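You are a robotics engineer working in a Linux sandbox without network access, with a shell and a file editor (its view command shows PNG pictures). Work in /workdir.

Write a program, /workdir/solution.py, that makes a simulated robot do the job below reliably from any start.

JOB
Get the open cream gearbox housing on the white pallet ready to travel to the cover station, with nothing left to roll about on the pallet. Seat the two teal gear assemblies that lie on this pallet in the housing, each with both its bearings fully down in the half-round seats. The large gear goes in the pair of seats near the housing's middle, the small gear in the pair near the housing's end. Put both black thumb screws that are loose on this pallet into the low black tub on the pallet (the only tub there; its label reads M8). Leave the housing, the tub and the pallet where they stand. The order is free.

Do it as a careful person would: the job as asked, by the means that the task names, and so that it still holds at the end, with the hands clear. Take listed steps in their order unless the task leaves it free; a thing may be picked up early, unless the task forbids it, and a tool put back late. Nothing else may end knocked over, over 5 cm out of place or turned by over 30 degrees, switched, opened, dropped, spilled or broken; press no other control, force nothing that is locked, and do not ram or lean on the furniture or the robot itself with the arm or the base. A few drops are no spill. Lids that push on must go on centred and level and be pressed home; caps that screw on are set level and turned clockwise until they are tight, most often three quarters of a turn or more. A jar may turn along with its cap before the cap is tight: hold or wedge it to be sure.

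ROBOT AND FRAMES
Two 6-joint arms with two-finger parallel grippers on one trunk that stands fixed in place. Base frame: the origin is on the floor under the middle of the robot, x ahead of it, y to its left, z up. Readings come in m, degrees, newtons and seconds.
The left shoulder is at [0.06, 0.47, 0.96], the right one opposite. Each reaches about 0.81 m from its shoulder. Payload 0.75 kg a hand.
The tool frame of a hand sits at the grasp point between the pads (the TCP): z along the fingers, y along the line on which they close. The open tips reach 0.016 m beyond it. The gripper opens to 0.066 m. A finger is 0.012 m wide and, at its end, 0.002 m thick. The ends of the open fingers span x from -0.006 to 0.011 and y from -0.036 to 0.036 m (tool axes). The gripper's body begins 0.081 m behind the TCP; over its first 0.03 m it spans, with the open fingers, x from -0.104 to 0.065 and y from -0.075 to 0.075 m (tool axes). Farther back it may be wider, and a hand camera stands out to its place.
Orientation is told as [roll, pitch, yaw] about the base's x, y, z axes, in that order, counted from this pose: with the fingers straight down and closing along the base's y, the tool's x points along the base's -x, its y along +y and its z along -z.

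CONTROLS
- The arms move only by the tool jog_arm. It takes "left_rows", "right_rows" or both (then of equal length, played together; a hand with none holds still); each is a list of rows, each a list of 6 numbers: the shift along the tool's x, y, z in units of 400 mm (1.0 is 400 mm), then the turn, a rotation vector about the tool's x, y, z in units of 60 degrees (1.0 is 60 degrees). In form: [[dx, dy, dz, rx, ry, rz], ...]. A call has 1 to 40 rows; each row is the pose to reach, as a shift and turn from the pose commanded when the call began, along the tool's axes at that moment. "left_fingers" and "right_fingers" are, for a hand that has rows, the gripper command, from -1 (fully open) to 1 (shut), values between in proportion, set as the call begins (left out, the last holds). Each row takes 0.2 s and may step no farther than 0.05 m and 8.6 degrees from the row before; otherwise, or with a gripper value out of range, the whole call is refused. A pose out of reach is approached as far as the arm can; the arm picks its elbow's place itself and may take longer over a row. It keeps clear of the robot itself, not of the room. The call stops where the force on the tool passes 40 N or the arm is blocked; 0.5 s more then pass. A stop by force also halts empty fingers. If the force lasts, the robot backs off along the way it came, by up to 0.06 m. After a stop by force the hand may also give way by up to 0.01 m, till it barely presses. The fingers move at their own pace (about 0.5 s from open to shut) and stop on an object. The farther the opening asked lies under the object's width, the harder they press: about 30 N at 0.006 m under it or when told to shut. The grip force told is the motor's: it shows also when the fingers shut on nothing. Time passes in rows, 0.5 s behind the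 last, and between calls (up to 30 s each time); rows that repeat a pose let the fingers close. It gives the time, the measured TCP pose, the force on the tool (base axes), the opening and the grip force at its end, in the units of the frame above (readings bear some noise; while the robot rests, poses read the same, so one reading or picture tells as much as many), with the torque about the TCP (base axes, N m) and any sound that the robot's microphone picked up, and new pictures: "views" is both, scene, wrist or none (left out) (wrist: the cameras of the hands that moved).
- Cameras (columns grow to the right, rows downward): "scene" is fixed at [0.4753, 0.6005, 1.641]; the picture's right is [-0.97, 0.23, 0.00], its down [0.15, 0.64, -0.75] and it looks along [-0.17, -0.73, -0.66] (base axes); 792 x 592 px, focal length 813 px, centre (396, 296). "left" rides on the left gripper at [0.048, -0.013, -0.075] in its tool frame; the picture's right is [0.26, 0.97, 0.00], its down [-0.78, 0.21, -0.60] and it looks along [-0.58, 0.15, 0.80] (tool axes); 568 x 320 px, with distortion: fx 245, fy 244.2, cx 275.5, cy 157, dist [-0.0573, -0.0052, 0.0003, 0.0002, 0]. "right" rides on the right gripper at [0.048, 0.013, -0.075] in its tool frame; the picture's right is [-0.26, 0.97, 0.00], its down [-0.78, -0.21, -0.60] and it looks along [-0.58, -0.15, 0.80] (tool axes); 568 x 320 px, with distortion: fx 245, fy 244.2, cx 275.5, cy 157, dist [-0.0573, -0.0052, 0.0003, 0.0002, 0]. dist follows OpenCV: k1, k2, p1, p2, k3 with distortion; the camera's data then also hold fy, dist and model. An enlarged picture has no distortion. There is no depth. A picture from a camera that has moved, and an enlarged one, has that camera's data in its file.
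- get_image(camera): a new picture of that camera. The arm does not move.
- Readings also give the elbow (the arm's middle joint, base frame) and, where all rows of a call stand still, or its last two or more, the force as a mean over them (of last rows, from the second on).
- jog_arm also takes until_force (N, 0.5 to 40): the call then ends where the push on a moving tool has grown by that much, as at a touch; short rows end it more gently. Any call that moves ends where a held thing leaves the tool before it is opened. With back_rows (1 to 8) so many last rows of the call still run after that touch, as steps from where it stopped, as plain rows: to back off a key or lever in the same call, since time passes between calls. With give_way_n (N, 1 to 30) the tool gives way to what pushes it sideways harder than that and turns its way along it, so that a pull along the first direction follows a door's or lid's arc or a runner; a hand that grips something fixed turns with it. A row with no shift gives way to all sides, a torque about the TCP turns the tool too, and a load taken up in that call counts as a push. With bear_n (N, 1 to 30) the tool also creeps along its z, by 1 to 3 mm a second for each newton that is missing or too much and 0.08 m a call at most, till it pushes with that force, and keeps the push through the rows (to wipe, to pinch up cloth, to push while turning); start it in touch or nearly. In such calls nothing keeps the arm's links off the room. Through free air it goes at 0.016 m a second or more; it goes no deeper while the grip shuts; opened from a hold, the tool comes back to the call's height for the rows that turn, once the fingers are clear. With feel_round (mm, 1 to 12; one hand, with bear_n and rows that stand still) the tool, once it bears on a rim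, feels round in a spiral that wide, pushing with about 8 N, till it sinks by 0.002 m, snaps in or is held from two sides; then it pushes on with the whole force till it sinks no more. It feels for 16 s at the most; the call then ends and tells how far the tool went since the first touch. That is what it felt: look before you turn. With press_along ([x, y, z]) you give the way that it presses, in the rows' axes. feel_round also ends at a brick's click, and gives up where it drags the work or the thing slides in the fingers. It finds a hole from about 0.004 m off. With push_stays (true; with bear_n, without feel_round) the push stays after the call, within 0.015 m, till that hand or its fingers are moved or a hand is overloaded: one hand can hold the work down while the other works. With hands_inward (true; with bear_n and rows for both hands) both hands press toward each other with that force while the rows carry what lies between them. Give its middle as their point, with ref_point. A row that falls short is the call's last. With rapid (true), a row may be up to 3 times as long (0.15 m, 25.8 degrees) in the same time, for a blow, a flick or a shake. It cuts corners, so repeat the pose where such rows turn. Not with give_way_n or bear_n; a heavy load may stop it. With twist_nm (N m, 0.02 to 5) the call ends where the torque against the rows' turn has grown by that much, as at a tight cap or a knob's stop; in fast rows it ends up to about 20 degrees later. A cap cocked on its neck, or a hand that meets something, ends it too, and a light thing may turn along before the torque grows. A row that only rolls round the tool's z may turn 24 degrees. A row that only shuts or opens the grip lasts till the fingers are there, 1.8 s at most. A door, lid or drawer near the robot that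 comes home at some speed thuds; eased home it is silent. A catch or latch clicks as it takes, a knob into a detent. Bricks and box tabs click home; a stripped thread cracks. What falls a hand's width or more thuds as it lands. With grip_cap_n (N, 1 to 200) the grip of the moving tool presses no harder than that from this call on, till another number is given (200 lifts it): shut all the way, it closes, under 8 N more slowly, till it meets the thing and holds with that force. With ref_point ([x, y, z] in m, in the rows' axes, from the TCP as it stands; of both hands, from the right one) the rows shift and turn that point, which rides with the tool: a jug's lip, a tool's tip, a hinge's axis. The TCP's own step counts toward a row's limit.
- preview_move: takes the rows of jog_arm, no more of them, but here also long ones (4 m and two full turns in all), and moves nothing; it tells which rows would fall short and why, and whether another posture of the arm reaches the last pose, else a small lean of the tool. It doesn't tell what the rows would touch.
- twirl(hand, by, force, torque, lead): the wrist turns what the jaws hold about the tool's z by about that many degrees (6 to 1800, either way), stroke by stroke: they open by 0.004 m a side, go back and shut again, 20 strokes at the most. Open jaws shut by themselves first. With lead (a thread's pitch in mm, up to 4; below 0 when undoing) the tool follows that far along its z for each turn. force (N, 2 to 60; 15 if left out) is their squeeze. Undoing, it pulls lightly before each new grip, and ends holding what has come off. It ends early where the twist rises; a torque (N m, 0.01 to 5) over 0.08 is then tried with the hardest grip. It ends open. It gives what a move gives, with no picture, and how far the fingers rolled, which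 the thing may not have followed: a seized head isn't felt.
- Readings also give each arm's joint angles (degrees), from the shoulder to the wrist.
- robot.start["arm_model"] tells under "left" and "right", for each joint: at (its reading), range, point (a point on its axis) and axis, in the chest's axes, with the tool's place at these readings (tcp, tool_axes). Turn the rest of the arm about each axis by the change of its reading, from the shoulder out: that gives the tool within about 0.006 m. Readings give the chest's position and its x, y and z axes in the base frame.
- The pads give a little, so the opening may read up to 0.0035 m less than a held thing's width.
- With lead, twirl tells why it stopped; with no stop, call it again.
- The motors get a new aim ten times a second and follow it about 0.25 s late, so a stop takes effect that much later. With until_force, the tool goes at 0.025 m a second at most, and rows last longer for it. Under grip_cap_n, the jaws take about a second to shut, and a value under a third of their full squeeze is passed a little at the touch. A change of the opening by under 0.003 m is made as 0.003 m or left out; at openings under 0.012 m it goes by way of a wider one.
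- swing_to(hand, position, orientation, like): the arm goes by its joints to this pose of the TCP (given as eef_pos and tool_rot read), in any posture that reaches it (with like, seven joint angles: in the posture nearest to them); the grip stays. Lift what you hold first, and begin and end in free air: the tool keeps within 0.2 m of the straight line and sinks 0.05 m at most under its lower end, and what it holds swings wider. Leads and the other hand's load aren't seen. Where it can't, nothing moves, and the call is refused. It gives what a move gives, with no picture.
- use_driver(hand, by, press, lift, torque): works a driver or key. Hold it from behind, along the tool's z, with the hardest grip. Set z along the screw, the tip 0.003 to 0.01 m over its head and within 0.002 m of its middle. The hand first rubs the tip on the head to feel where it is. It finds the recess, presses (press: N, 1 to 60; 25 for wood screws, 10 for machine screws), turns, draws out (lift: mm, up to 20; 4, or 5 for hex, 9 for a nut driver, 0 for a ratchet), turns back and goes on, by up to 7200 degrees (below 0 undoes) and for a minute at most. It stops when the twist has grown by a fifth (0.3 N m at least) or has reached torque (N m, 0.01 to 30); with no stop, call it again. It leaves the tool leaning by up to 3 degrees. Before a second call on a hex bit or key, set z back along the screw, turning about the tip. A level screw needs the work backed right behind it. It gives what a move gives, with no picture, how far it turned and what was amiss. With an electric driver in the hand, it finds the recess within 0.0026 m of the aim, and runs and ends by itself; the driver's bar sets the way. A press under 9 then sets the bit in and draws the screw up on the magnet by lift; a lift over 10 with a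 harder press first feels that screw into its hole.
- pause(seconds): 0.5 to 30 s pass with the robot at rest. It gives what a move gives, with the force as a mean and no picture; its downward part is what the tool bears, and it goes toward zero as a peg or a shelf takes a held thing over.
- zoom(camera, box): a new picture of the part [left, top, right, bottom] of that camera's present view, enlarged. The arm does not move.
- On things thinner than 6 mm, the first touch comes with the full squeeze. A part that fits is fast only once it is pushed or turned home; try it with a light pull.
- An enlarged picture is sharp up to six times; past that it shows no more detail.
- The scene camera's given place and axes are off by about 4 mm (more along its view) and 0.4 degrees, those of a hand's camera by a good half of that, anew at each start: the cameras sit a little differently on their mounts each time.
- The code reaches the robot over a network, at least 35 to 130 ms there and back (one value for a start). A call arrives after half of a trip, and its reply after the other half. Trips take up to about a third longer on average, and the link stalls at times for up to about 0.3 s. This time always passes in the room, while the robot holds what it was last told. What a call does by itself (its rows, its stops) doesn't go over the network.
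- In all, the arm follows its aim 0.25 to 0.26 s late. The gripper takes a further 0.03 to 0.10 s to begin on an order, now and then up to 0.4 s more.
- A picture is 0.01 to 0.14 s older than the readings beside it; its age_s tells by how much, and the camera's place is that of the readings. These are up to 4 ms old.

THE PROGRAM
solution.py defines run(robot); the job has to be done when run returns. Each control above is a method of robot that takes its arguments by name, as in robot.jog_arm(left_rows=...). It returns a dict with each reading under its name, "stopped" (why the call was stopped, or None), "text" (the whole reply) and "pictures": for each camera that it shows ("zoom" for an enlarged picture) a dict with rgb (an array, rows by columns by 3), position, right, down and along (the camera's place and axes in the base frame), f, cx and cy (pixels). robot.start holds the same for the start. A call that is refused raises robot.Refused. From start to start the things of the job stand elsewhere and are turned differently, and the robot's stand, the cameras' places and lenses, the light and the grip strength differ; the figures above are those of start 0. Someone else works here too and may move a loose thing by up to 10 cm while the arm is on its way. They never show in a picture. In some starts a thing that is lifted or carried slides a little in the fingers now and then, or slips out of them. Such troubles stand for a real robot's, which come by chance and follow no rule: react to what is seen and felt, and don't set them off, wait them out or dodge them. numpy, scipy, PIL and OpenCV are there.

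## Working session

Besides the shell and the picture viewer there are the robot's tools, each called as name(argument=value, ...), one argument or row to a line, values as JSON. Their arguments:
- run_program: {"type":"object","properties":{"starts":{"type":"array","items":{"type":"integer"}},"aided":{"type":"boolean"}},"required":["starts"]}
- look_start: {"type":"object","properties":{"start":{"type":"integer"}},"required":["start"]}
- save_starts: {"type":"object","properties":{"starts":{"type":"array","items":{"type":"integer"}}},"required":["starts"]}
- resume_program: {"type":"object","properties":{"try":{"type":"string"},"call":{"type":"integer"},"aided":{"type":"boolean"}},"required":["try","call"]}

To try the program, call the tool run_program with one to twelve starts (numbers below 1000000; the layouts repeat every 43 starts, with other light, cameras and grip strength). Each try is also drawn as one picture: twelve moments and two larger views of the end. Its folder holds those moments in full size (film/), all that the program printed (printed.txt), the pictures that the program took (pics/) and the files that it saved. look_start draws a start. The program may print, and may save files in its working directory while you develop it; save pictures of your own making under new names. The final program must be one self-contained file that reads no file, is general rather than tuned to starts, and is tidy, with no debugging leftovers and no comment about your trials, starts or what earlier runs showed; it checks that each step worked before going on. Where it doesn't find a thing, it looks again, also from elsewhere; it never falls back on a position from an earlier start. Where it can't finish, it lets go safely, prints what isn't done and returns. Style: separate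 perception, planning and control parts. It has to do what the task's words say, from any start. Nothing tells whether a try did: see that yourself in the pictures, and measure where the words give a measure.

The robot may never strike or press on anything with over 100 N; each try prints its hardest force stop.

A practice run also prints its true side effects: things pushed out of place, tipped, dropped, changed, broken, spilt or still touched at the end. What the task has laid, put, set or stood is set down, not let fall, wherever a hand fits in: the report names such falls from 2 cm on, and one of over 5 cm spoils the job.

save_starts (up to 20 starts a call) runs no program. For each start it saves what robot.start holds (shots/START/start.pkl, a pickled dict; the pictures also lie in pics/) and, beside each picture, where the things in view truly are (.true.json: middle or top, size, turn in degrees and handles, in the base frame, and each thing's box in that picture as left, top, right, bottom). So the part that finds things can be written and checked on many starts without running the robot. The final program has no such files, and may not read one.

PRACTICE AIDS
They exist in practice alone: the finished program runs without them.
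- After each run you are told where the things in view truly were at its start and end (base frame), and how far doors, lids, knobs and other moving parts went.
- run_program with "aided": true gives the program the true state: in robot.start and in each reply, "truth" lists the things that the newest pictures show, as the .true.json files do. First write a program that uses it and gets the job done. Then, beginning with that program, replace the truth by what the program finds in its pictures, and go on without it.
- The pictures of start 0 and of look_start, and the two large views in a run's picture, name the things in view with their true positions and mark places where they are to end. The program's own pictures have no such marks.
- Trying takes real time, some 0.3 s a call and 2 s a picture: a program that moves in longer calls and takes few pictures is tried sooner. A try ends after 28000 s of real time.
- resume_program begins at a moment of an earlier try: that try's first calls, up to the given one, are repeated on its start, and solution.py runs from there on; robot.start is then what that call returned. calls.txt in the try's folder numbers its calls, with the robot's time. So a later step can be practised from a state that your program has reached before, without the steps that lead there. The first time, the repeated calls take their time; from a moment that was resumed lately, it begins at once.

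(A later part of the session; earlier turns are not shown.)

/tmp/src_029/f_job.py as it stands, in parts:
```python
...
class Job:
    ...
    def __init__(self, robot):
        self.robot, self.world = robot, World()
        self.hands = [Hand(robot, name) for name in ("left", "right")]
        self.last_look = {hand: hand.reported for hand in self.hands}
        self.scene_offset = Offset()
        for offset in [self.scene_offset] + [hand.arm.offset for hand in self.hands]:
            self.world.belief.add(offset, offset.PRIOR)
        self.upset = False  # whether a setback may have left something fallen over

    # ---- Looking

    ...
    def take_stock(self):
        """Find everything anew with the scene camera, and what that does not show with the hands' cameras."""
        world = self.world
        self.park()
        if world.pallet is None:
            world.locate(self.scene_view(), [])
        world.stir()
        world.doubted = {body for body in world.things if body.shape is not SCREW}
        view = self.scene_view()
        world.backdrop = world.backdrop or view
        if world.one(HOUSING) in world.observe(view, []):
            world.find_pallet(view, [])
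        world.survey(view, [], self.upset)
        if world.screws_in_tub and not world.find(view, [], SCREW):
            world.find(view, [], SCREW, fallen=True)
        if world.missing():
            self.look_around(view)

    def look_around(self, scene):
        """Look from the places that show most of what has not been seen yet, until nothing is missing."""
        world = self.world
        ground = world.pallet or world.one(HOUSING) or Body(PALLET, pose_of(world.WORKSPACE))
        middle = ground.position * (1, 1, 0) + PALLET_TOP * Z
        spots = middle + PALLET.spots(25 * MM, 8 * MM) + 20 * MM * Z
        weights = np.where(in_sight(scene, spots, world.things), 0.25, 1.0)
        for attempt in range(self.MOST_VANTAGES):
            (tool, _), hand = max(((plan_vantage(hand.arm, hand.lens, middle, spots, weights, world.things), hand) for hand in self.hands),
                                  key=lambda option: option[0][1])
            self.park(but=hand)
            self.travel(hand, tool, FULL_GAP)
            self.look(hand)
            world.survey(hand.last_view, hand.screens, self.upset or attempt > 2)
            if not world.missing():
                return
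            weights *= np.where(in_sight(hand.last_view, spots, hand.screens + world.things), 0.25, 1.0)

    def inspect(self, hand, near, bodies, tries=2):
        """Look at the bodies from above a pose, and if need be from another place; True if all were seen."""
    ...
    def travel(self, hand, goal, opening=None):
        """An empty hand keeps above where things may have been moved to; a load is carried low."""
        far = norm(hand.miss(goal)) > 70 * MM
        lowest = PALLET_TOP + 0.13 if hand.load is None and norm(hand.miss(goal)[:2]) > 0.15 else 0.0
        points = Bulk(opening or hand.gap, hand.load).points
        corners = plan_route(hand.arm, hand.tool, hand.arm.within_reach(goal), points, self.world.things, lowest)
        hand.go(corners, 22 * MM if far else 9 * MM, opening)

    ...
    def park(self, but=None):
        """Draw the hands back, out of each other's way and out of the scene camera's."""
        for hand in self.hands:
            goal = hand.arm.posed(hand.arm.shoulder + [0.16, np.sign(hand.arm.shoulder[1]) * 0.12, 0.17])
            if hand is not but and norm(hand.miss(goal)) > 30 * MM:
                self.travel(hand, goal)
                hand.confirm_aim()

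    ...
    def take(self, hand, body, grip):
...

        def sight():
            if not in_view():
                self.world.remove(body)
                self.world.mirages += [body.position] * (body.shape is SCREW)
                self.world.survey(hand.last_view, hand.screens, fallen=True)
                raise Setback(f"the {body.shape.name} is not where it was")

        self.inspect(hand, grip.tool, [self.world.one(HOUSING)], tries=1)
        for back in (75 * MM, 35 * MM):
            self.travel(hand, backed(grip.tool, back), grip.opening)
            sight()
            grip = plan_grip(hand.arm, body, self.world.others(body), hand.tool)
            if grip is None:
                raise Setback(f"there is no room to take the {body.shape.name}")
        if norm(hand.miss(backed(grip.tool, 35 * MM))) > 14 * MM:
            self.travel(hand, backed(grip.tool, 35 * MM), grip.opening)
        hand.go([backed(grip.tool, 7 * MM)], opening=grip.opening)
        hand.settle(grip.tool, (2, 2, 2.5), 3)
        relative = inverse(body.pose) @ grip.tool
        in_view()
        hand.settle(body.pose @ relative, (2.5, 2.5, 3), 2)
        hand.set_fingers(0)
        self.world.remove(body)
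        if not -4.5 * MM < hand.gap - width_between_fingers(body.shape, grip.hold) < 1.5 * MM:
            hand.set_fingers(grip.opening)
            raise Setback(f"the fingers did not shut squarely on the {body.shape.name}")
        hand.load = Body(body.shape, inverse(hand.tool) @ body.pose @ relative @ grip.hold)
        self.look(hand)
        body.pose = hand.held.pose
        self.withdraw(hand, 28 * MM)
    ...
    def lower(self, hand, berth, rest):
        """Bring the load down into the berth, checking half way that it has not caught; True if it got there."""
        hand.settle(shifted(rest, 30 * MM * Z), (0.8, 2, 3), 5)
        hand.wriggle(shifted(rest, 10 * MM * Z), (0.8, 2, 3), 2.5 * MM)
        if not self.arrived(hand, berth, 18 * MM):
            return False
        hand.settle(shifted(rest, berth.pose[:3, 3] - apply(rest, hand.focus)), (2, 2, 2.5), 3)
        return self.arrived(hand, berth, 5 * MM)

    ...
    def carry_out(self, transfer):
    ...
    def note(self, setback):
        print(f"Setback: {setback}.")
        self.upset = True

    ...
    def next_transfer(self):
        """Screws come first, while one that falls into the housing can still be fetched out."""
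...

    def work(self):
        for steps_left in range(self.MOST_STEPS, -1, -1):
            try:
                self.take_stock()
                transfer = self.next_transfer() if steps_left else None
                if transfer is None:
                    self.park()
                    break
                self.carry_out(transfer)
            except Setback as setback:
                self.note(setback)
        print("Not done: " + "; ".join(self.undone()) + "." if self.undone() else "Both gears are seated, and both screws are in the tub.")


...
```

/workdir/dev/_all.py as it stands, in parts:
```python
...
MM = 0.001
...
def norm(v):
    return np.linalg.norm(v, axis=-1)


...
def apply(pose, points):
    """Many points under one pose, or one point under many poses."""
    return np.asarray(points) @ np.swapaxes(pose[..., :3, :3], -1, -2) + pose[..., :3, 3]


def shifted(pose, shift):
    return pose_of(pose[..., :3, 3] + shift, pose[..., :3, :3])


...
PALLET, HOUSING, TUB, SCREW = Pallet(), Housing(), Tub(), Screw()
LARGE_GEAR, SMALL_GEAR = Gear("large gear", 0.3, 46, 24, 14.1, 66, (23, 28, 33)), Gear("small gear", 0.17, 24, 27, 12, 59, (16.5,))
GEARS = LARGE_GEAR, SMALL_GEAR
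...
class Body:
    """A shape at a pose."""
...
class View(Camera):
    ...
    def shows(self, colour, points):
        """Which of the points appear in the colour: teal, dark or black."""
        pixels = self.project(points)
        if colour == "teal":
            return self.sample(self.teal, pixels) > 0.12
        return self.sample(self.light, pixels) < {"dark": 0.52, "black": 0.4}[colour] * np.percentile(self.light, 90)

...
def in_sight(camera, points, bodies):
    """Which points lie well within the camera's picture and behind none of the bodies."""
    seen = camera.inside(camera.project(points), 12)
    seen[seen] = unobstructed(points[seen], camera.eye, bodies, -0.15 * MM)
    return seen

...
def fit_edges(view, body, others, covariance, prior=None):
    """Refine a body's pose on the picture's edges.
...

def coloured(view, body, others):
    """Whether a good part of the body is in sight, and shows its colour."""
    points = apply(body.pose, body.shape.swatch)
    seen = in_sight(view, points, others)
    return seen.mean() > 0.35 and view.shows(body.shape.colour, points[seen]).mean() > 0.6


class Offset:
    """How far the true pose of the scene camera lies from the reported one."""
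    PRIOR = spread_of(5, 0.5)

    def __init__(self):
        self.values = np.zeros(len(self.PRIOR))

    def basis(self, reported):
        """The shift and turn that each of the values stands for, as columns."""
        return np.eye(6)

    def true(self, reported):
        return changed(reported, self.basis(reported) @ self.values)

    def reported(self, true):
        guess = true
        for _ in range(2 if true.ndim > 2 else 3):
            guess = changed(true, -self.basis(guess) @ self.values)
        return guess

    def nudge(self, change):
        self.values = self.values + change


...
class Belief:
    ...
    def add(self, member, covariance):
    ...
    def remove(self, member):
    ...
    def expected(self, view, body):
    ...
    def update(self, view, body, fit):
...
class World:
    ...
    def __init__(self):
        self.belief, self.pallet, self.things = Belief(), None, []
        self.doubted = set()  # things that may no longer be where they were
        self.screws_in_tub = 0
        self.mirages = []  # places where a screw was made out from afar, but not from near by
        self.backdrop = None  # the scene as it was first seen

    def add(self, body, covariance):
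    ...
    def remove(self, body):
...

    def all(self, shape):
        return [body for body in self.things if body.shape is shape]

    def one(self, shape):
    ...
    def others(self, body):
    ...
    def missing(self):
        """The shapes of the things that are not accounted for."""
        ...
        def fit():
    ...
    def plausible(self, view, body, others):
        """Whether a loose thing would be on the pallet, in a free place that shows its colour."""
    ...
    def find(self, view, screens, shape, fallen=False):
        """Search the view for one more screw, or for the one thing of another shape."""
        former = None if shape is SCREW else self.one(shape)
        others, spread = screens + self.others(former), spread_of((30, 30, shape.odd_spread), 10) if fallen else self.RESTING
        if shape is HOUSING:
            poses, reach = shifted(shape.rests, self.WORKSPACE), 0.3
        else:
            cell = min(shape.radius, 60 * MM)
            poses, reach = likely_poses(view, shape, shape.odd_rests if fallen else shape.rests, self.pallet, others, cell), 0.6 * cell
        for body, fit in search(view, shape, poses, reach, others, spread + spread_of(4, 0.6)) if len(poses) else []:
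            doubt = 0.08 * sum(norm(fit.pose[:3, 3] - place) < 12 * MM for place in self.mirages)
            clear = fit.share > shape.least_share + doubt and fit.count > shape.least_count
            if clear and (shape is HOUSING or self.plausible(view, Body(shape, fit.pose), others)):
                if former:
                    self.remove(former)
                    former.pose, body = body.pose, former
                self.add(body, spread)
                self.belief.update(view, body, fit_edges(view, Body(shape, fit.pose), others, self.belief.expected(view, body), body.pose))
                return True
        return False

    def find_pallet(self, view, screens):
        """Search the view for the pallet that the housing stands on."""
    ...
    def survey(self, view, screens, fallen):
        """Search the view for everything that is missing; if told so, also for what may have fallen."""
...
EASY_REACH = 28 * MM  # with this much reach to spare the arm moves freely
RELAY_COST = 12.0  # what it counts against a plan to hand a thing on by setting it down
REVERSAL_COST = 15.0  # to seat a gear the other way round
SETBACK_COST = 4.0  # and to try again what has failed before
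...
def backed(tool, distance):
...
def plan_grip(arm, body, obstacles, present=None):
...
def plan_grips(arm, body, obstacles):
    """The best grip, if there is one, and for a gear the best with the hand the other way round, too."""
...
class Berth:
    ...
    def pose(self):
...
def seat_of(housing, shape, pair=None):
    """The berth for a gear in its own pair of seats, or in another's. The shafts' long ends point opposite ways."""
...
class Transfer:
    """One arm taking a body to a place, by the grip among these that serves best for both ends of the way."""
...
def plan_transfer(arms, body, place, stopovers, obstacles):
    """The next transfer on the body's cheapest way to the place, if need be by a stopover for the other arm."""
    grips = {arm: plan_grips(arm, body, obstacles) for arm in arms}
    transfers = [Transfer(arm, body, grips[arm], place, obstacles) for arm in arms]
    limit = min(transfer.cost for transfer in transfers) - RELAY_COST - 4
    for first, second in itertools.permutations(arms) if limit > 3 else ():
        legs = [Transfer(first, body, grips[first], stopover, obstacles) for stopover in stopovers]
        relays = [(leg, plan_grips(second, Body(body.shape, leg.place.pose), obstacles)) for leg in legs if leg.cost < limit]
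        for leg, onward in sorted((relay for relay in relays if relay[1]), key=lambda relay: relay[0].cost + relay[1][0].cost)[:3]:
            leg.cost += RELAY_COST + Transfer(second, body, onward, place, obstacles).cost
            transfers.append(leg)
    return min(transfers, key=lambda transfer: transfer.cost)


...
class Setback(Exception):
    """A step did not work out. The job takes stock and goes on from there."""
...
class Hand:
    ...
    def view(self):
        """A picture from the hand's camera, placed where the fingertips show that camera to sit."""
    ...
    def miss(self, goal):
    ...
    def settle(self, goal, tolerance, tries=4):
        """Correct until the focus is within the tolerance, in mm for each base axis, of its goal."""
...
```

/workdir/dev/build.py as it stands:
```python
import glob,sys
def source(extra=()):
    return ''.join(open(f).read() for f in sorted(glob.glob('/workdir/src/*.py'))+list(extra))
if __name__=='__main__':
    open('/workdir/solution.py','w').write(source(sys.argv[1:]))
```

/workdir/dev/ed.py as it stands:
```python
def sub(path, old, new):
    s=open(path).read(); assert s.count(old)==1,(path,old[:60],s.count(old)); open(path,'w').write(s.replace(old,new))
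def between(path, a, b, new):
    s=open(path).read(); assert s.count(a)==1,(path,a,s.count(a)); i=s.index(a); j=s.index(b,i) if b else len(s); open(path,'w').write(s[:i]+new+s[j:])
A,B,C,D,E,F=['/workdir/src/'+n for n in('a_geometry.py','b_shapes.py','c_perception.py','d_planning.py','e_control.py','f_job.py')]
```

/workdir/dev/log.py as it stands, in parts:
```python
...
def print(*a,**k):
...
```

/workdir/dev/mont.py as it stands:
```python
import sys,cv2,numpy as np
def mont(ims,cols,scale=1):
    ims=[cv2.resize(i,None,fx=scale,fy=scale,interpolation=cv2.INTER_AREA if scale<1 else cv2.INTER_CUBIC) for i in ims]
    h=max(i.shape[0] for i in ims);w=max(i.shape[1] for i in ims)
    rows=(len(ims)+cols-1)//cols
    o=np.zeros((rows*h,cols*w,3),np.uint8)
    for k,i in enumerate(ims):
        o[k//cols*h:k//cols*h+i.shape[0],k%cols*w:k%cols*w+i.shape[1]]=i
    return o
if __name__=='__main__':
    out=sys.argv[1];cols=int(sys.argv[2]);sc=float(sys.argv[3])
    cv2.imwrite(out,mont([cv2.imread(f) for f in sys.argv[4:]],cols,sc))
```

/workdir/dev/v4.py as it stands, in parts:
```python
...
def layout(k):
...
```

View /tmp/m1.png

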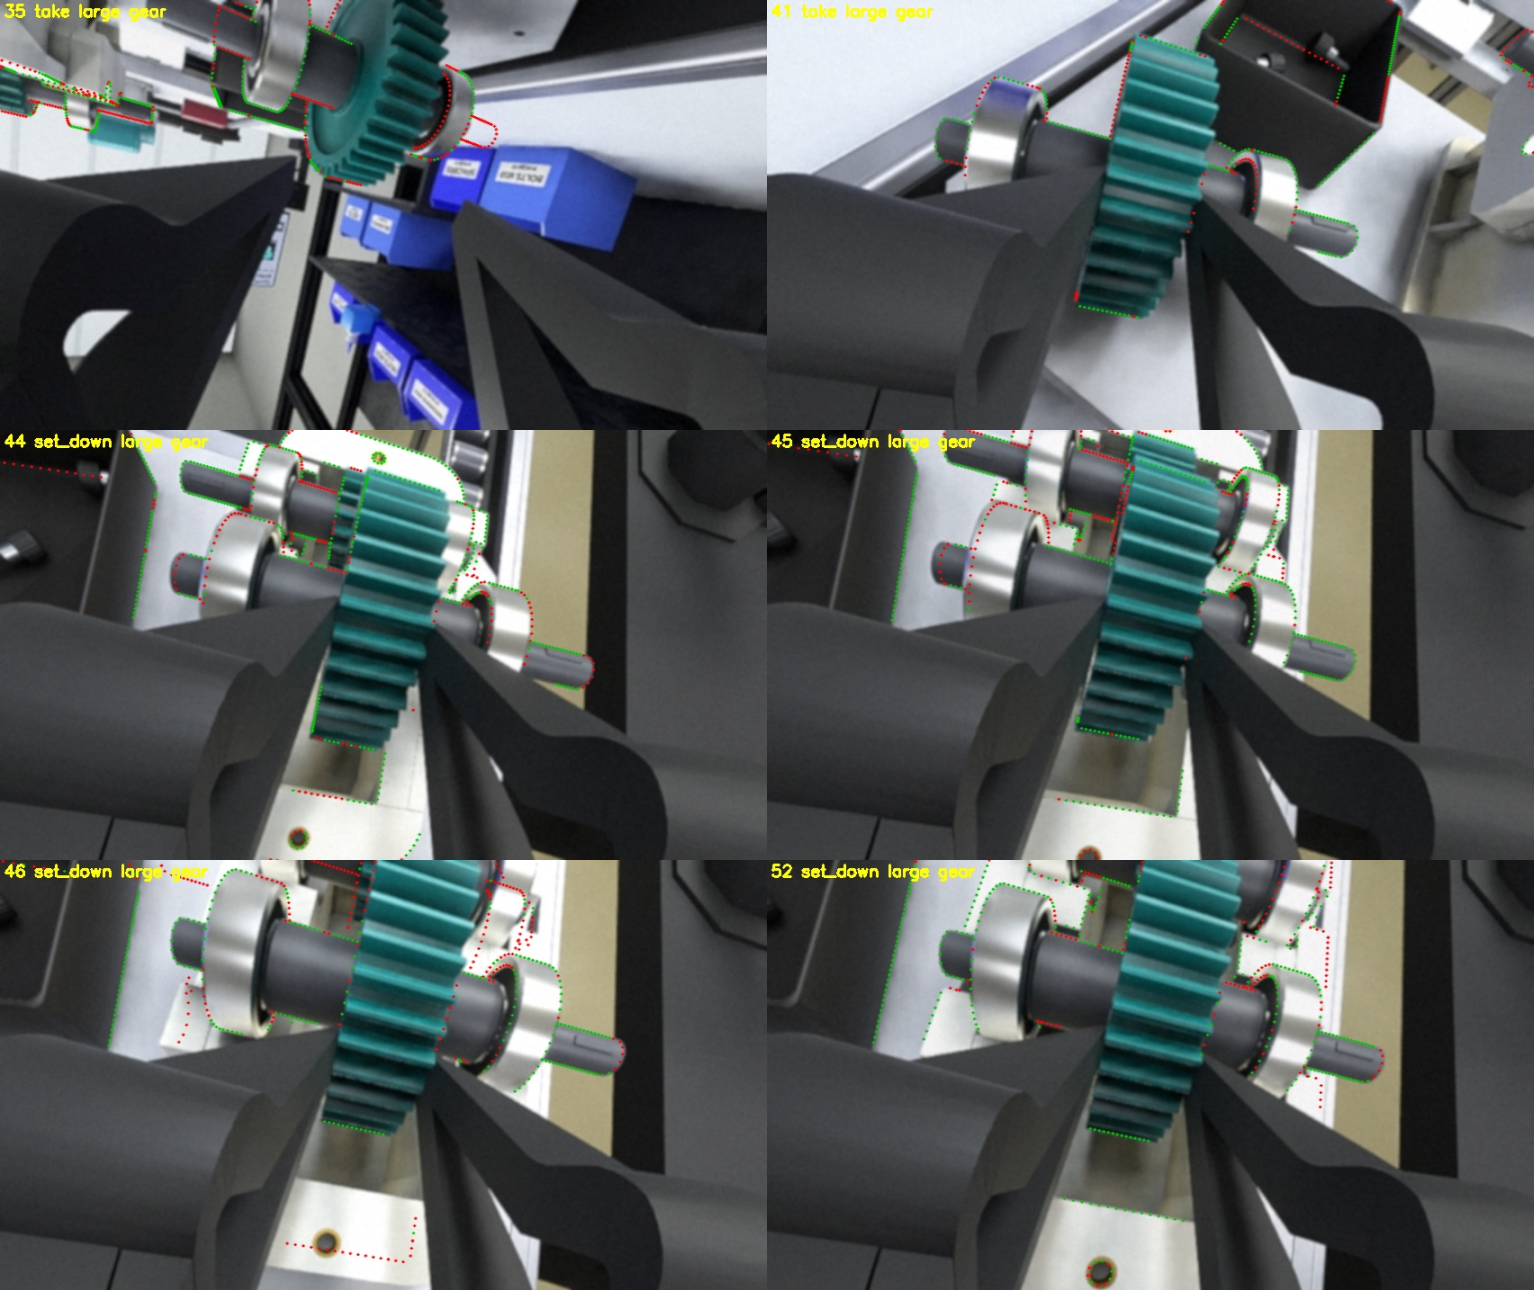

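```bash
cd /workdir/dev && cat lib.py | head -60; cat > rl.py <<'EOF'
from v4 import *
for k in (2,3,10,11,0,6):
    B,pal=layout(k); H=B['housing']; things=[H,B['tub'],B['small'],B['large']]
    g=B['small']; obs=[b for b in things if b is not g]
    for off in ((0,0,0),(-6,-5,-6),(-10,-6,-7)):
        for a in ARMS.values(): a.offset.values[9:12]=np.array(off)*MM*(1,-1 if a.name=='right' else 1,1)*(1,-1,1)
        L,R=ARMS['left'],ARMS['right']
        out='%d %s'%(k,off)
        for a in (L,R):
            gr=plan_grips(a,g,obs); t=Transfer(a,g,gr,seat_of(H,SMALL_GEAR),obs); out+=' | direct %s %.1f'%(a.name,t.cost)
        st=seat_of(H,SMALL_GEAR,LARGE_GEAR); t=Transfer(L,g,plan_grips(L,g,obs),st,obs); b=Body(SMALL_GEAR,st.pose); t2=Transfer(R,b,plan_grips(R,b,obs),seat_of(H,SMALL_GEAR),obs)
        print(out,'| relay %.1f + %.1f'%(t.cost,t2.cost))
EOF
python rl.py
```

```text
import build as _b, pickle, json, sys, time
open('/workdir/dev/_all.py','w').write(_b.source())
from _all import *
from mont import mont
np.set_printoptions(precision=2,suppress=True,linewidth=160)
def loadpic(p):
    c=json.load(open(p+'.json')); c={k:(np.array(v) if isinstance(v,list) else v) for k,v in c.items()}
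    c['rgb']=cv2.imread(p+'.png')[...,::-1].copy(); return c
def canvas(view,s=1): return cv2.resize(view.rgb[...,::-1],None,fx=s,fy=s,interpolation=cv2.INTER_CUBIC)
def draw(im,view,body,others=(),col=None):
    s=im.shape[1]/view.size[0]
    e=visible_edges(view,body,list(others))
    if not len(e): return im
    px,n,off,st=match_edges(view,body.pose,e,2)
    for p,o,t in zip(px,off,st):
        if abs(p).max()<5000: cv2.circle(im,tuple(int(x) for x in ((p+.5)*s-.5)*16),16,col or ((0,200,0) if t>.25 and abs(o)<1 else (0,0,255)),-1,cv2.LINE_AA,4)
    return im
def label(im,t,y=16): cv2.putText(im,t,(4,y),0,.5,(0,0,0),3); cv2.putText(im,t,(4,y),0,.5,(0,255,255),1); return im
UP=rotation(-90*DEG*Y)
def bodies_from_truth(things):
    B={'screws':[]}
    for t in things:
        n=t['name']
        if 'centre' not in t or t['centre'][1]<-.4 or 'yaw' not in t: continue
        c=np.array(t['centre']); y=t['yaw']*DEG
        if n=='gearbox housing': B['housing']=Body(HOUSING,flat_pose(c+[0,0,.039],y+np.pi))
        if n=='large gear assembly': B['large']=Body(LARGE_GEAR,flat_pose(c,y))
        if n=='small gear assembly': B['small']=Body(SMALL_GEAR,flat_pose(c,y+np.pi))
        if n=='parts tub': B['tub']=Body(TUB,flat_pose(c-[0,0,.026],y))
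        if n=='thumb screw': B['screws'].append(Body(SCREW,pose_of(c+[0,0,.0115],UP)))
    return B
def allb(B): return [v for k,v in B.items() if k!='screws']+B['screws']
SH={s.name:s for s in(HOUSING,TUB,SCREW,*GEARS)}
def recview(r):
    c=r['cam']; v=View.of(dict(rgb=cv2.imdecode(r['rgb'],1),f=r['focal'],cx=r['centre'][0]+.5,cy=r['centre'][1]+.5,position=c[:3,3],along=c[:3,2],down=c[:3,1]))
    a=ARMS[r['hand']]; a.offset.values=r['offset']; tool=a.offset.true(r['reported'])
    B=[(Body(SH[n],p),s) for n,p,s in r['things']]
    if r['load']: B.append((Body(SH[r['load'][0]],tool@r['load'][1]),True))
    return v,B,Bulk(r['gap']).screens(tool),tool
_st=pickle.load(open('/workdir/shots/4/start.pkl','rb')); ARMS={h:Arm(h,_st['arm_model'][h],np.array(_st['chest position'])) for h in('left','right')}
2 (0, 0, 0) | direct left 11.8 | direct right inf | relay 2.4 + 1.8
2 (-6, -5, -6) | direct left inf | direct right inf | relay 2.7 + 1.9
2 (-10, -6, -7) | direct left inf | direct right inf | relay 2.7 + 2.0
3 (0, 0, 0) | direct left 6.5 | direct right inf | relay 2.3 + 2.2
3 (-6, -5, -6) | direct left 9.9 | direct right inf | relay 2.4 + 2.4
3 (-10, -6, -7) | direct left 10.1 | direct right inf | relay 2.5 + 2.5
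10 (0, 0, 0) | direct left 2.1 | direct right 49.5 | relay 2.9 + 1.4
10 (-6, -5, -6) | direct left 2.3 | direct right inf | relay 3.0 + 1.4
10 (-10, -6, -7) | direct left 2.3 | direct right inf | relay 3.0 + 1.4
11 (0, 0, 0) | direct left 2.0 | direct right inf | relay 2.6 + 1.8
11 (-6, -5, -6) | direct left 2.1 | direct right inf | relay 2.8 + 2.0
11 (-10, -6, -7) | direct left 2.2 | direct right inf | relay 2.9 + 2.0
0 (0, 0, 0) | direct left 2.1 | direct right inf | relay 1.5 + 1.3
0 (-6, -5, -6) | direct left 2.3 | direct right inf | relay 1.6 + 1.4
0 (-10, -6, -7) | direct left 2.4 | direct right inf | relay 1.6 + 1.4
6 (0, 0, 0) | direct left 2.1 | direct right inf | relay 1.5 + 1.7
6 (-6, -5, -6) | direct left 2.3 | direct right inf | relay 1.6 + 1.8
6 (-10, -6, -7) | direct left 2.4 | direct right inf | relay 1.7 + 1.9
```

```bash
cd /workdir/dev && cat > ht.py <<'EOF'
import glob,re
rows=[]
for d in sorted(glob.glob('/workdir/runs/02[3-9]_*')+glob.glob('/workdir/runs/03*')):
    if '026_' in d: continue
    L=open(d+'/log.txt').read().split('\n')
    for i,l in enumerate(L):
        if '(0.8, 2, 3)' in l:
            x30=l.split('[')[1].split(']')[0].split()
            seg=L[i+1:i+12]; b=[j for j,s in enumerate(seg) if s.startswith('  bearings')]
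            if not b: continue
            v=[float(t) for t in seg[b[0]].split('[')[1].split(']')[0].split()]; ok=seg[b[0]].endswith('True')
            name=seg[b[0]].split()[1]
            mv=[float(s.split('[')[1].split(']')[0].split()[2]) for s in seg[b[0]+1:(b[1] if len(b)>1 else b[0]+1)] if s.startswith('  mv')] if ok else []
            fin=seg[b[1]].endswith('True') if ok and len(b)>1 else None
            rows.append((name,max(v[2],v[5]),min(v[2],v[5]),ok,fin,mv,d[14:],float(x30[0])))
for r in sorted(rows):
    if r[1]>13 or r[4] is False or (r[5] and r[5][0]>4): print('%s %.1f %.1f %s %s %s %s x%.1f'%r)
print(len(rows))
EOF
python ht.py
```

```text
large 6.6 6.1 True True [8.9, -1.5] 024_start11 x-2.8
large 7.3 7.0 True True [4.3, 0.1] 027_start45 x-0.5
large 7.8 7.5 True True [4.2, -1.3, 2.2] 028_start88 x1.2
large 9.3 9.0 True True [4.5, -1.2] 027_start46 x0.6
large 9.5 6.4 True False [1.8] 029_start131 x-0.7
large 10.0 8.2 True False [8.3, 8.0, 8.1] 023_start6 x0.6
large 10.1 7.5 True True [4.2, 0.0, 0.8] 028_start50 x-0.2
large 12.2 9.0 True True [5.6, 1.4] 027_start67 x1.5
large 12.2 11.2 True False [10.0, 10.1, 9.7] 027_start71 x-0.4
large 13.3 12.1 True True [3.1, -1.6, 0.4] 028_start47 x0.1
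large 13.3 13.2 True True [4.0, 0.0] 023_start10 x0.4
large 13.7 11.1 True False [4.9, 0.1] 029_start131 x0.7
large 13.8 13.3 True True [4.1, 0.5] 027_start71 x-0.7
large 14.3 12.4 True False [11.9, 11.4, 11.7] 029_start131 x0.2
large 15.1 14.2 True True [4.0, -0.8] 024_start8 x-0.6
large 15.4 12.1 True None [] 029_start131 x0.0
large 15.7 14.2 True True [0.2] 025_start24 x0.5
large 17.7 16.1 True False [11.7, -0.2] 030_start260 x2.5
large 18.5 15.4 False None [] 027_start67 x-0.2
small 4.0 2.3 True True [5.1, 0.0] 023_start30 x0.2
small 4.2 3.1 True True [4.4, 0.8, -0.8] 029_start131 x-0.0
small 4.9 3.9 True True [4.7, -0.6] 027_start71 x-0.6
small 6.1 4.0 True True [5.3, 0.3] 023_start6 x0.2
small 7.3 5.9 True True [5.6, -0.1] 023_start17 x0.9
small 8.0 6.9 True True [4.1, -1.1, -0.4] 025_start24 x-0.3
small 8.2 7.3 True True [6.5, 0.3] 027_start67 x-0.7
small 8.9 8.5 True True [5.2, 0.8] 028_start47 x0.7
small 9.3 9.0 True True [4.4, -0.8] 023_start10 x0.4
small 10.1 9.3 True True [8.5, -0.5] 027_start72 x0.7
small 10.6 9.8 True False [9.8, 9.5, 9.0] 029_start96 x-0.4
small 11.7 10.3 True False [10.4, 10.5, 10.0] 024_start11 x-2.1
small 13.9 13.6 True True [4.5, 2.8, -0.6] 029_start132 x-0.6
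small 14.9 12.5 True True [2.2] 028_start58 x-0.6
small 15.6 15.4 True True [5.2, -0.6] 028_start89 x-0.3
small 18.3 17.1 False None [] 027_start46 x0.2
small 18.4 16.8 False None [] 024_start18 x-0.2
small 20.1 17.4 False None [] 024_start26 x-0.6
small 20.5 16.8 False None [] 030_start217 x-0.1
small 24.1 22.0 False None [] 027_start46 x-0.0
121
```

```bash
cd /workdir/dev && cat > /tmp/e.py <<'EOF'
import sys; sys.path.insert(0,'/workdir/dev')
from ed import *
# deeper grip on the small gear
sub(B,'0.17, 24, 27, 12, 59, (16.5,))','0.17, 24, 27, 12, 59, (15,))')
# relay
sub(D,'RELAY_COST = 12.0  # what it counts against a plan to hand a thing on by setting it down\n',
      'RELAY_COST = {SCREW: 12.0, SMALL_GEAR: 6.0, LARGE_GEAR: 6.0}  # what it counts against a plan to hand a thing on by setting it down\n')
sub(D,'limit = min(transfer.cost for transfer in transfers) - RELAY_COST - 4','limit = min(transfer.cost for transfer in transfers) - RELAY_COST[body.shape] * 4 / 3')
sub(D,'leg.cost += RELAY_COST + Transfer','leg.cost += RELAY_COST[body.shape] + Transfer')
# colour tests
between(C,'def coloured(view','class Offset:','''def colouring(view, body, others):
    """The share of the body that is in sight, and the share of that which shows its colour."""
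    points = apply(body.pose, body.shape.swatch)
    seen = in_sight(view, points, others)
    return seen.mean(), view.shows(body.shape.colour, points[seen]).mean() if seen.any() else 0.0


def coloured(view, body, others):
    in_view, in_colour = colouring(view, body, others)
    return in_view > 0.35 and in_colour > 0.6


def vanished(view, body, others):
    in_view, in_colour = colouring(view, body, others)
    return in_view > 0.8 and in_colour < 0.3


''')
sub(C,'''        self.backdrop = None  # the scene as it was first seen
''','''        self.hints = []  # places where something showed, but not clearly
        self.backdrop = None  # the scene as it was first seen
''')
sub(C,'''    def all(self, shape):''','''    def dismiss(self, body):
        """Forget a thing that is not borne out."""
        self.remove(body)
        self.mirages += [body.position] * (body.shape is SCREW)

    def all(self, shape):''')
sub(C,'''            clear = fit.share > shape.least_share + doubt and fit.count > shape.least_count
            if clear and (shape is HOUSING or self.plausible(view, Body(shape, fit.pose), others)):
                if former:
                    self.remove(former)
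                    former.pose, body = body.pose, former
                self.add(body, spread)
                self.belief.update(view, body, fit_edges(view, Body(shape, fit.pose), others, self.belief.expected(view, body), body.pose))
                return True
        return False
''','''            if fit.evidence < 10 or not (shape is HOUSING or self.plausible(view, Body(shape, fit.pose), others)):
                continue
            if fit.share > shape.least_share + doubt and fit.count > shape.least_count:
                if former:
                    self.remove(former)
                    former.pose, body = body.pose, former
                self.add(body, spread)
                self.belief.update(view, body, fit_edges(view, Body(shape, fit.pose), others, self.belief.expected(view, body), body.pose))
                return True
            self.hints.append(fit.pose[:3, 3])
        return False
''')
sub(F,'''            world.find_pallet(view, [])
        world.survey(view, [], self.upset)''','''            world.find_pallet(view, [])
        for screw in world.all(SCREW):
            if vanished(view, screw, world.others(screw)):
                world.remove(screw)
        world.hints = []
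        world.survey(view, [], self.upset)''')
sub(F,'''        for attempt in range(self.MOST_VANTAGES):
''','''        for attempt in range(self.MOST_VANTAGES):
            for hint in world.hints:
                weights[np.argmin(norm(spots - hint))] = weights.sum() / 4
            world.hints = []
''')
between(F,'        def sight():','        if norm(hand.miss(backed(grip.tool, 35','''        self.inspect(hand, grip.tool, [self.world.one(HOUSING)], tries=1)
        sighted = False
        for back in (75 * MM, 35 * MM):
            self.travel(hand, backed(grip.tool, back), grip.opening)
            clearly = in_view()
            sighted |= clearly
            # Against a background like itself a thing loses its outline, but not its colour.
            if not (clearly or (sighted or back > 35 * MM) and coloured(hand.last_view, body, hand.screens)):
                self.world.dismiss(body)
                self.world.survey(hand.last_view, hand.screens, fallen=True)
                raise Setback(f"the {body.shape.name} is not where it was")
            grip = plan_grip(hand.arm, body, self.world.others(body), hand.tool)
            if grip is None:
                raise Setback(f"there is no room to take the {body.shape.name}")
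''')
sub(F,'''        hand.settle(shifted(rest, berth.pose[:3, 3] - apply(rest, hand.focus)), (2, 2, 2.5), 3)
        return self.arrived''','''        rest = shifted(rest, berth.pose[:3, 3] - apply(rest, hand.focus))
        for _ in range(3):
            hand.settle(rest, (2, 2, 2.5), 1)
            if hand.miss(rest)[2] < -9 * MM:
                break
        return self.arrived''')
between(F,'    def work(self):','        print("Not done','''    def step(self):
        """Take stock and move one thing; False if there is nothing more to try."""
        self.take_stock()
        transfer = self.next_transfer()
        if transfer:
            self.carry_out(transfer)
        elif self.world.all(SCREW) and not self.looked_twice:  # a screw that no hand can take may have been misjudged
            self.looked_twice = True
            for screw in self.world.all(SCREW):
                self.world.dismiss(screw)
        else:
            return False
        return True

    def work(self):
        for steps_left in range(self.MOST_STEPS, -1, -1):
            try:
                if not (self.step() if steps_left else self.take_stock()):
                    self.park()
                    break
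            except Setback as setback:
                self.note(setback)
''')
sub(F,'''may have left something fallen over
''','''may have left something fallen over
        self.looked_twice = False
''')
EOF
python /tmp/e.py; sed -n '/def work/,$p' ../src/f_job.py
```

```text
    def work(self):
        for steps_left in range(self.MOST_STEPS, -1, -1):
            try:
                if not (self.step() if steps_left else self.take_stock()):
                    self.park()
                    break
            except Setback as setback:
                self.note(setback)
        print("Not done: " + "; ".join(self.undone()) + "." if self.undone() else "Both gears are seated, and both screws are in the tub.")


def run(robot):
    Job(robot).work()
```

```bash
cd /workdir/dev && cat > /tmp/e.py <<'EOF'
import sys; sys.path.insert(0,'/workdir/dev')
from ed import *
between(F,'    def step(self):','        print("Not done','''    def reconsider(self):
        """Screws that no hand can take may have been misjudged, so they are searched for once more; False if there are none."""
        screws = [] if self.reconsidered else self.world.all(SCREW)
        for screw in screws:
            self.world.dismiss(screw)
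        self.reconsidered = True
        return bool(screws)

    def work(self):
        for steps_left in range(self.MOST_STEPS, -1, -1):
            try:
                self.take_stock()
                transfer = self.next_transfer() if steps_left else None
                if transfer:
                    self.carry_out(transfer)
                elif not (steps_left and self.reconsider()):
                    self.park()
                    break
            except Setback as setback:
                self.note(setback)
''')
sub(F,'self.looked_twice = False','self.reconsidered = False')
between(C,'            if fit.evidence < 10 or not','                if former:','''            clear = fit.share > shape.least_share + doubt and fit.count > shape.least_count
            if not ((clear or fit.evidence > 10) and (shape is HOUSING or self.plausible(view, Body(shape, fit.pose), others))):
                continue
            if clear:
''')
sub(F,'''            for hint in world.hints:
                weights[np.argmin(norm(spots - hint))] = weights.sum() / 4
            world.hints = []
''','''            for index in {np.argmin(norm(spots - hint)) for hint in world.hints} - heeded:
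                weights[index] = weights.sum() / 3
                heeded.add(index)
''')
sub(F,'''        weights = np.where(in_sight(scene, spots, world.things), 0.25, 1.0)
''','''        weights, heeded = np.where(in_sight(scene, spots, world.things), 0.25, 1.0), set()
''')
sub(F,'"""Look from the places that show most of what has not been seen yet, until nothing is missing."""','"""Look from the places that show most of what has not been seen yet, or not clearly, until nothing is missing."""')
EOF
python /tmp/e.py; cd ..; python dev/build.py dev/log.py dev/aid.py; cd dev; python par.py > /tmp/par_after.txt; sed -n '1p;3p;4p;7p;11p;12p;13p;16p' /tmp/par_after.txt; sed -n '/    def take(/,/def let_go/p' ../src/f_job.py
```

```text
0  | small left cost 3.7 (0.7+1.5) sp 120 50 dir +1 hx 0 hz 15 | large left cost 1.6 (1.3+0.3) sp 45 66 dir +1 hx -15 hz 18 1.5s
2  | small left cost 20.3 (0.8+1.5) sp 65 37 dir +1 hx -3 hz 15 | small right cost 12.0 (1.5+0.7) sp 43 53 dir +1 hx -4 hz 15 | large left cost 9.9 (8.2+1.7) sp 41 35 dir +1 hx -12 hz 31 1.3s
3  | small left cost 10.2 (1.3+6.0) sp 93 28 dir +1 hx 0 hz 15 | large left cost 2.9 (2.3+0.6) sp 39 50 dir +1 hx -15 hz 17 0.6s
6  | small left cost 4.7 (0.7+1.4) sp 104 51 dir +1 hx 0 hz 15 | large left cost 2.6 (2.3+0.3) sp 39 71 dir +1 hx -15 hz 17 0.7s
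10  | large left cost 8.3 (1.3+4.7) sp 44 37 dir +1 hx -15 hz 18 | small left cost 2.2 (1.2+1.0) sp 106 49 dir +1 hx 0 hz 15 1.6s
11  | large left cost 7.8 (1.3+4.4) sp 44 32 dir +1 hx -15 hz 18 | small left cost 2.1 (1.2+0.9) sp 106 55 dir +1 hx 0 hz 15 1.0s
12  | small left cost 2.8 (0.7+0.9) sp 158 49 dir +1 hx 0 hz 15 | large left cost 1.2 (0.9+0.3) sp 45 69 dir +1 hx -5 hz 22 0.6s
15  | small left cost 3.4 (0.7+0.7) sp 131 50 dir +1 hx 0 hz 15 | large left cost 2.0 (1.8+0.2) sp 41 99 dir +1 hx -13 hz 19 0.6s
    def take(self, hand, body, grip):
        def in_view():
            self.world.belief.loosen([body], spread_of((1.5, 1.5, 0), (0, 0, 10 if body.shape is SCREW else 1)))
            return body in self.look(hand)

        self.inspect(hand, grip.tool, [self.world.one(HOUSING)], tries=1)
        sighted = False
        for back in (75 * MM, 35 * MM):
            self.travel(hand, backed(grip.tool, back), grip.opening)
            clearly = in_view()
            sighted |= clearly
            # Against a background like itself a thing loses its outline, but not its colour.
            if not (clearly or (sighted or back > 35 * MM) and coloured(hand.last_view, body, hand.screens)):
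                self.world.dismiss(body)
                self.world.survey(hand.last_view, hand.screens, fallen=True)
                raise Setback(f"the {body.shape.name} is not where it was")
            grip = plan_grip(hand.arm, body, self.world.others(body), hand.tool)
            if grip is None:
                raise Setback(f"there is no room to take the {body.shape.name}")
        if norm(hand.miss(backed(grip.tool, 35 * MM))) > 14 * MM:
            self.travel(hand, backed(grip.tool, 35 * MM), grip.opening)
        hand.go([backed(grip.tool, 7 * MM)], opening=grip.opening)
        hand.settle(grip.tool, (2, 2, 2.5), 3)
        relative = inverse(body.pose) @ grip.tool
        in_view()
        hand.settle(body.pose @ relative, (2.5, 2.5, 3), 2)
        hand.set_fingers(0)
        self.world.remove(body)
        if not -4.5 * MM < hand.gap - width_between_fingers(body.shape, grip.hold) < 1.5 * MM:
            hand.set_fingers(grip.opening)
            raise Setback(f"the fingers did not shut squarely on the {body.shape.name}")
        hand.load = Body(body.shape, inverse(hand.tool) @ body.pose @ relative @ grip.hold)
        self.look(hand)
        body.pose = hand.held.pose
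        self.withdraw(hand, 28 * MM)
        self.look(hand, SAG * (body.shape in GEARS))

    def let_go(self, hand, opening):
```

```bash
cd /workdir/dev && cat > /tmp/e.py <<'EOF'
import sys; sys.path.insert(0,'/workdir/dev')
from ed import *
between(F,'        sighted = False','                self.world.dismiss(body)\n                self.world.survey','''        sighted = False
        for back, last in ((75 * MM, False), (35 * MM, True)):
            self.travel(hand, backed(grip.tool, back), grip.opening)
            if in_view():
                sighted = True
            elif (last and not sighted) or not coloured(hand.last_view, body, hand.screens):  # dark on dark, outlines fade
''')
EOF
python /tmp/e.py; cd ..; python dev/build.py dev/log.py dev/aid.py; python -c "import ast;ast.parse(open('solution.py').read())"
```

```text
(no output)
```

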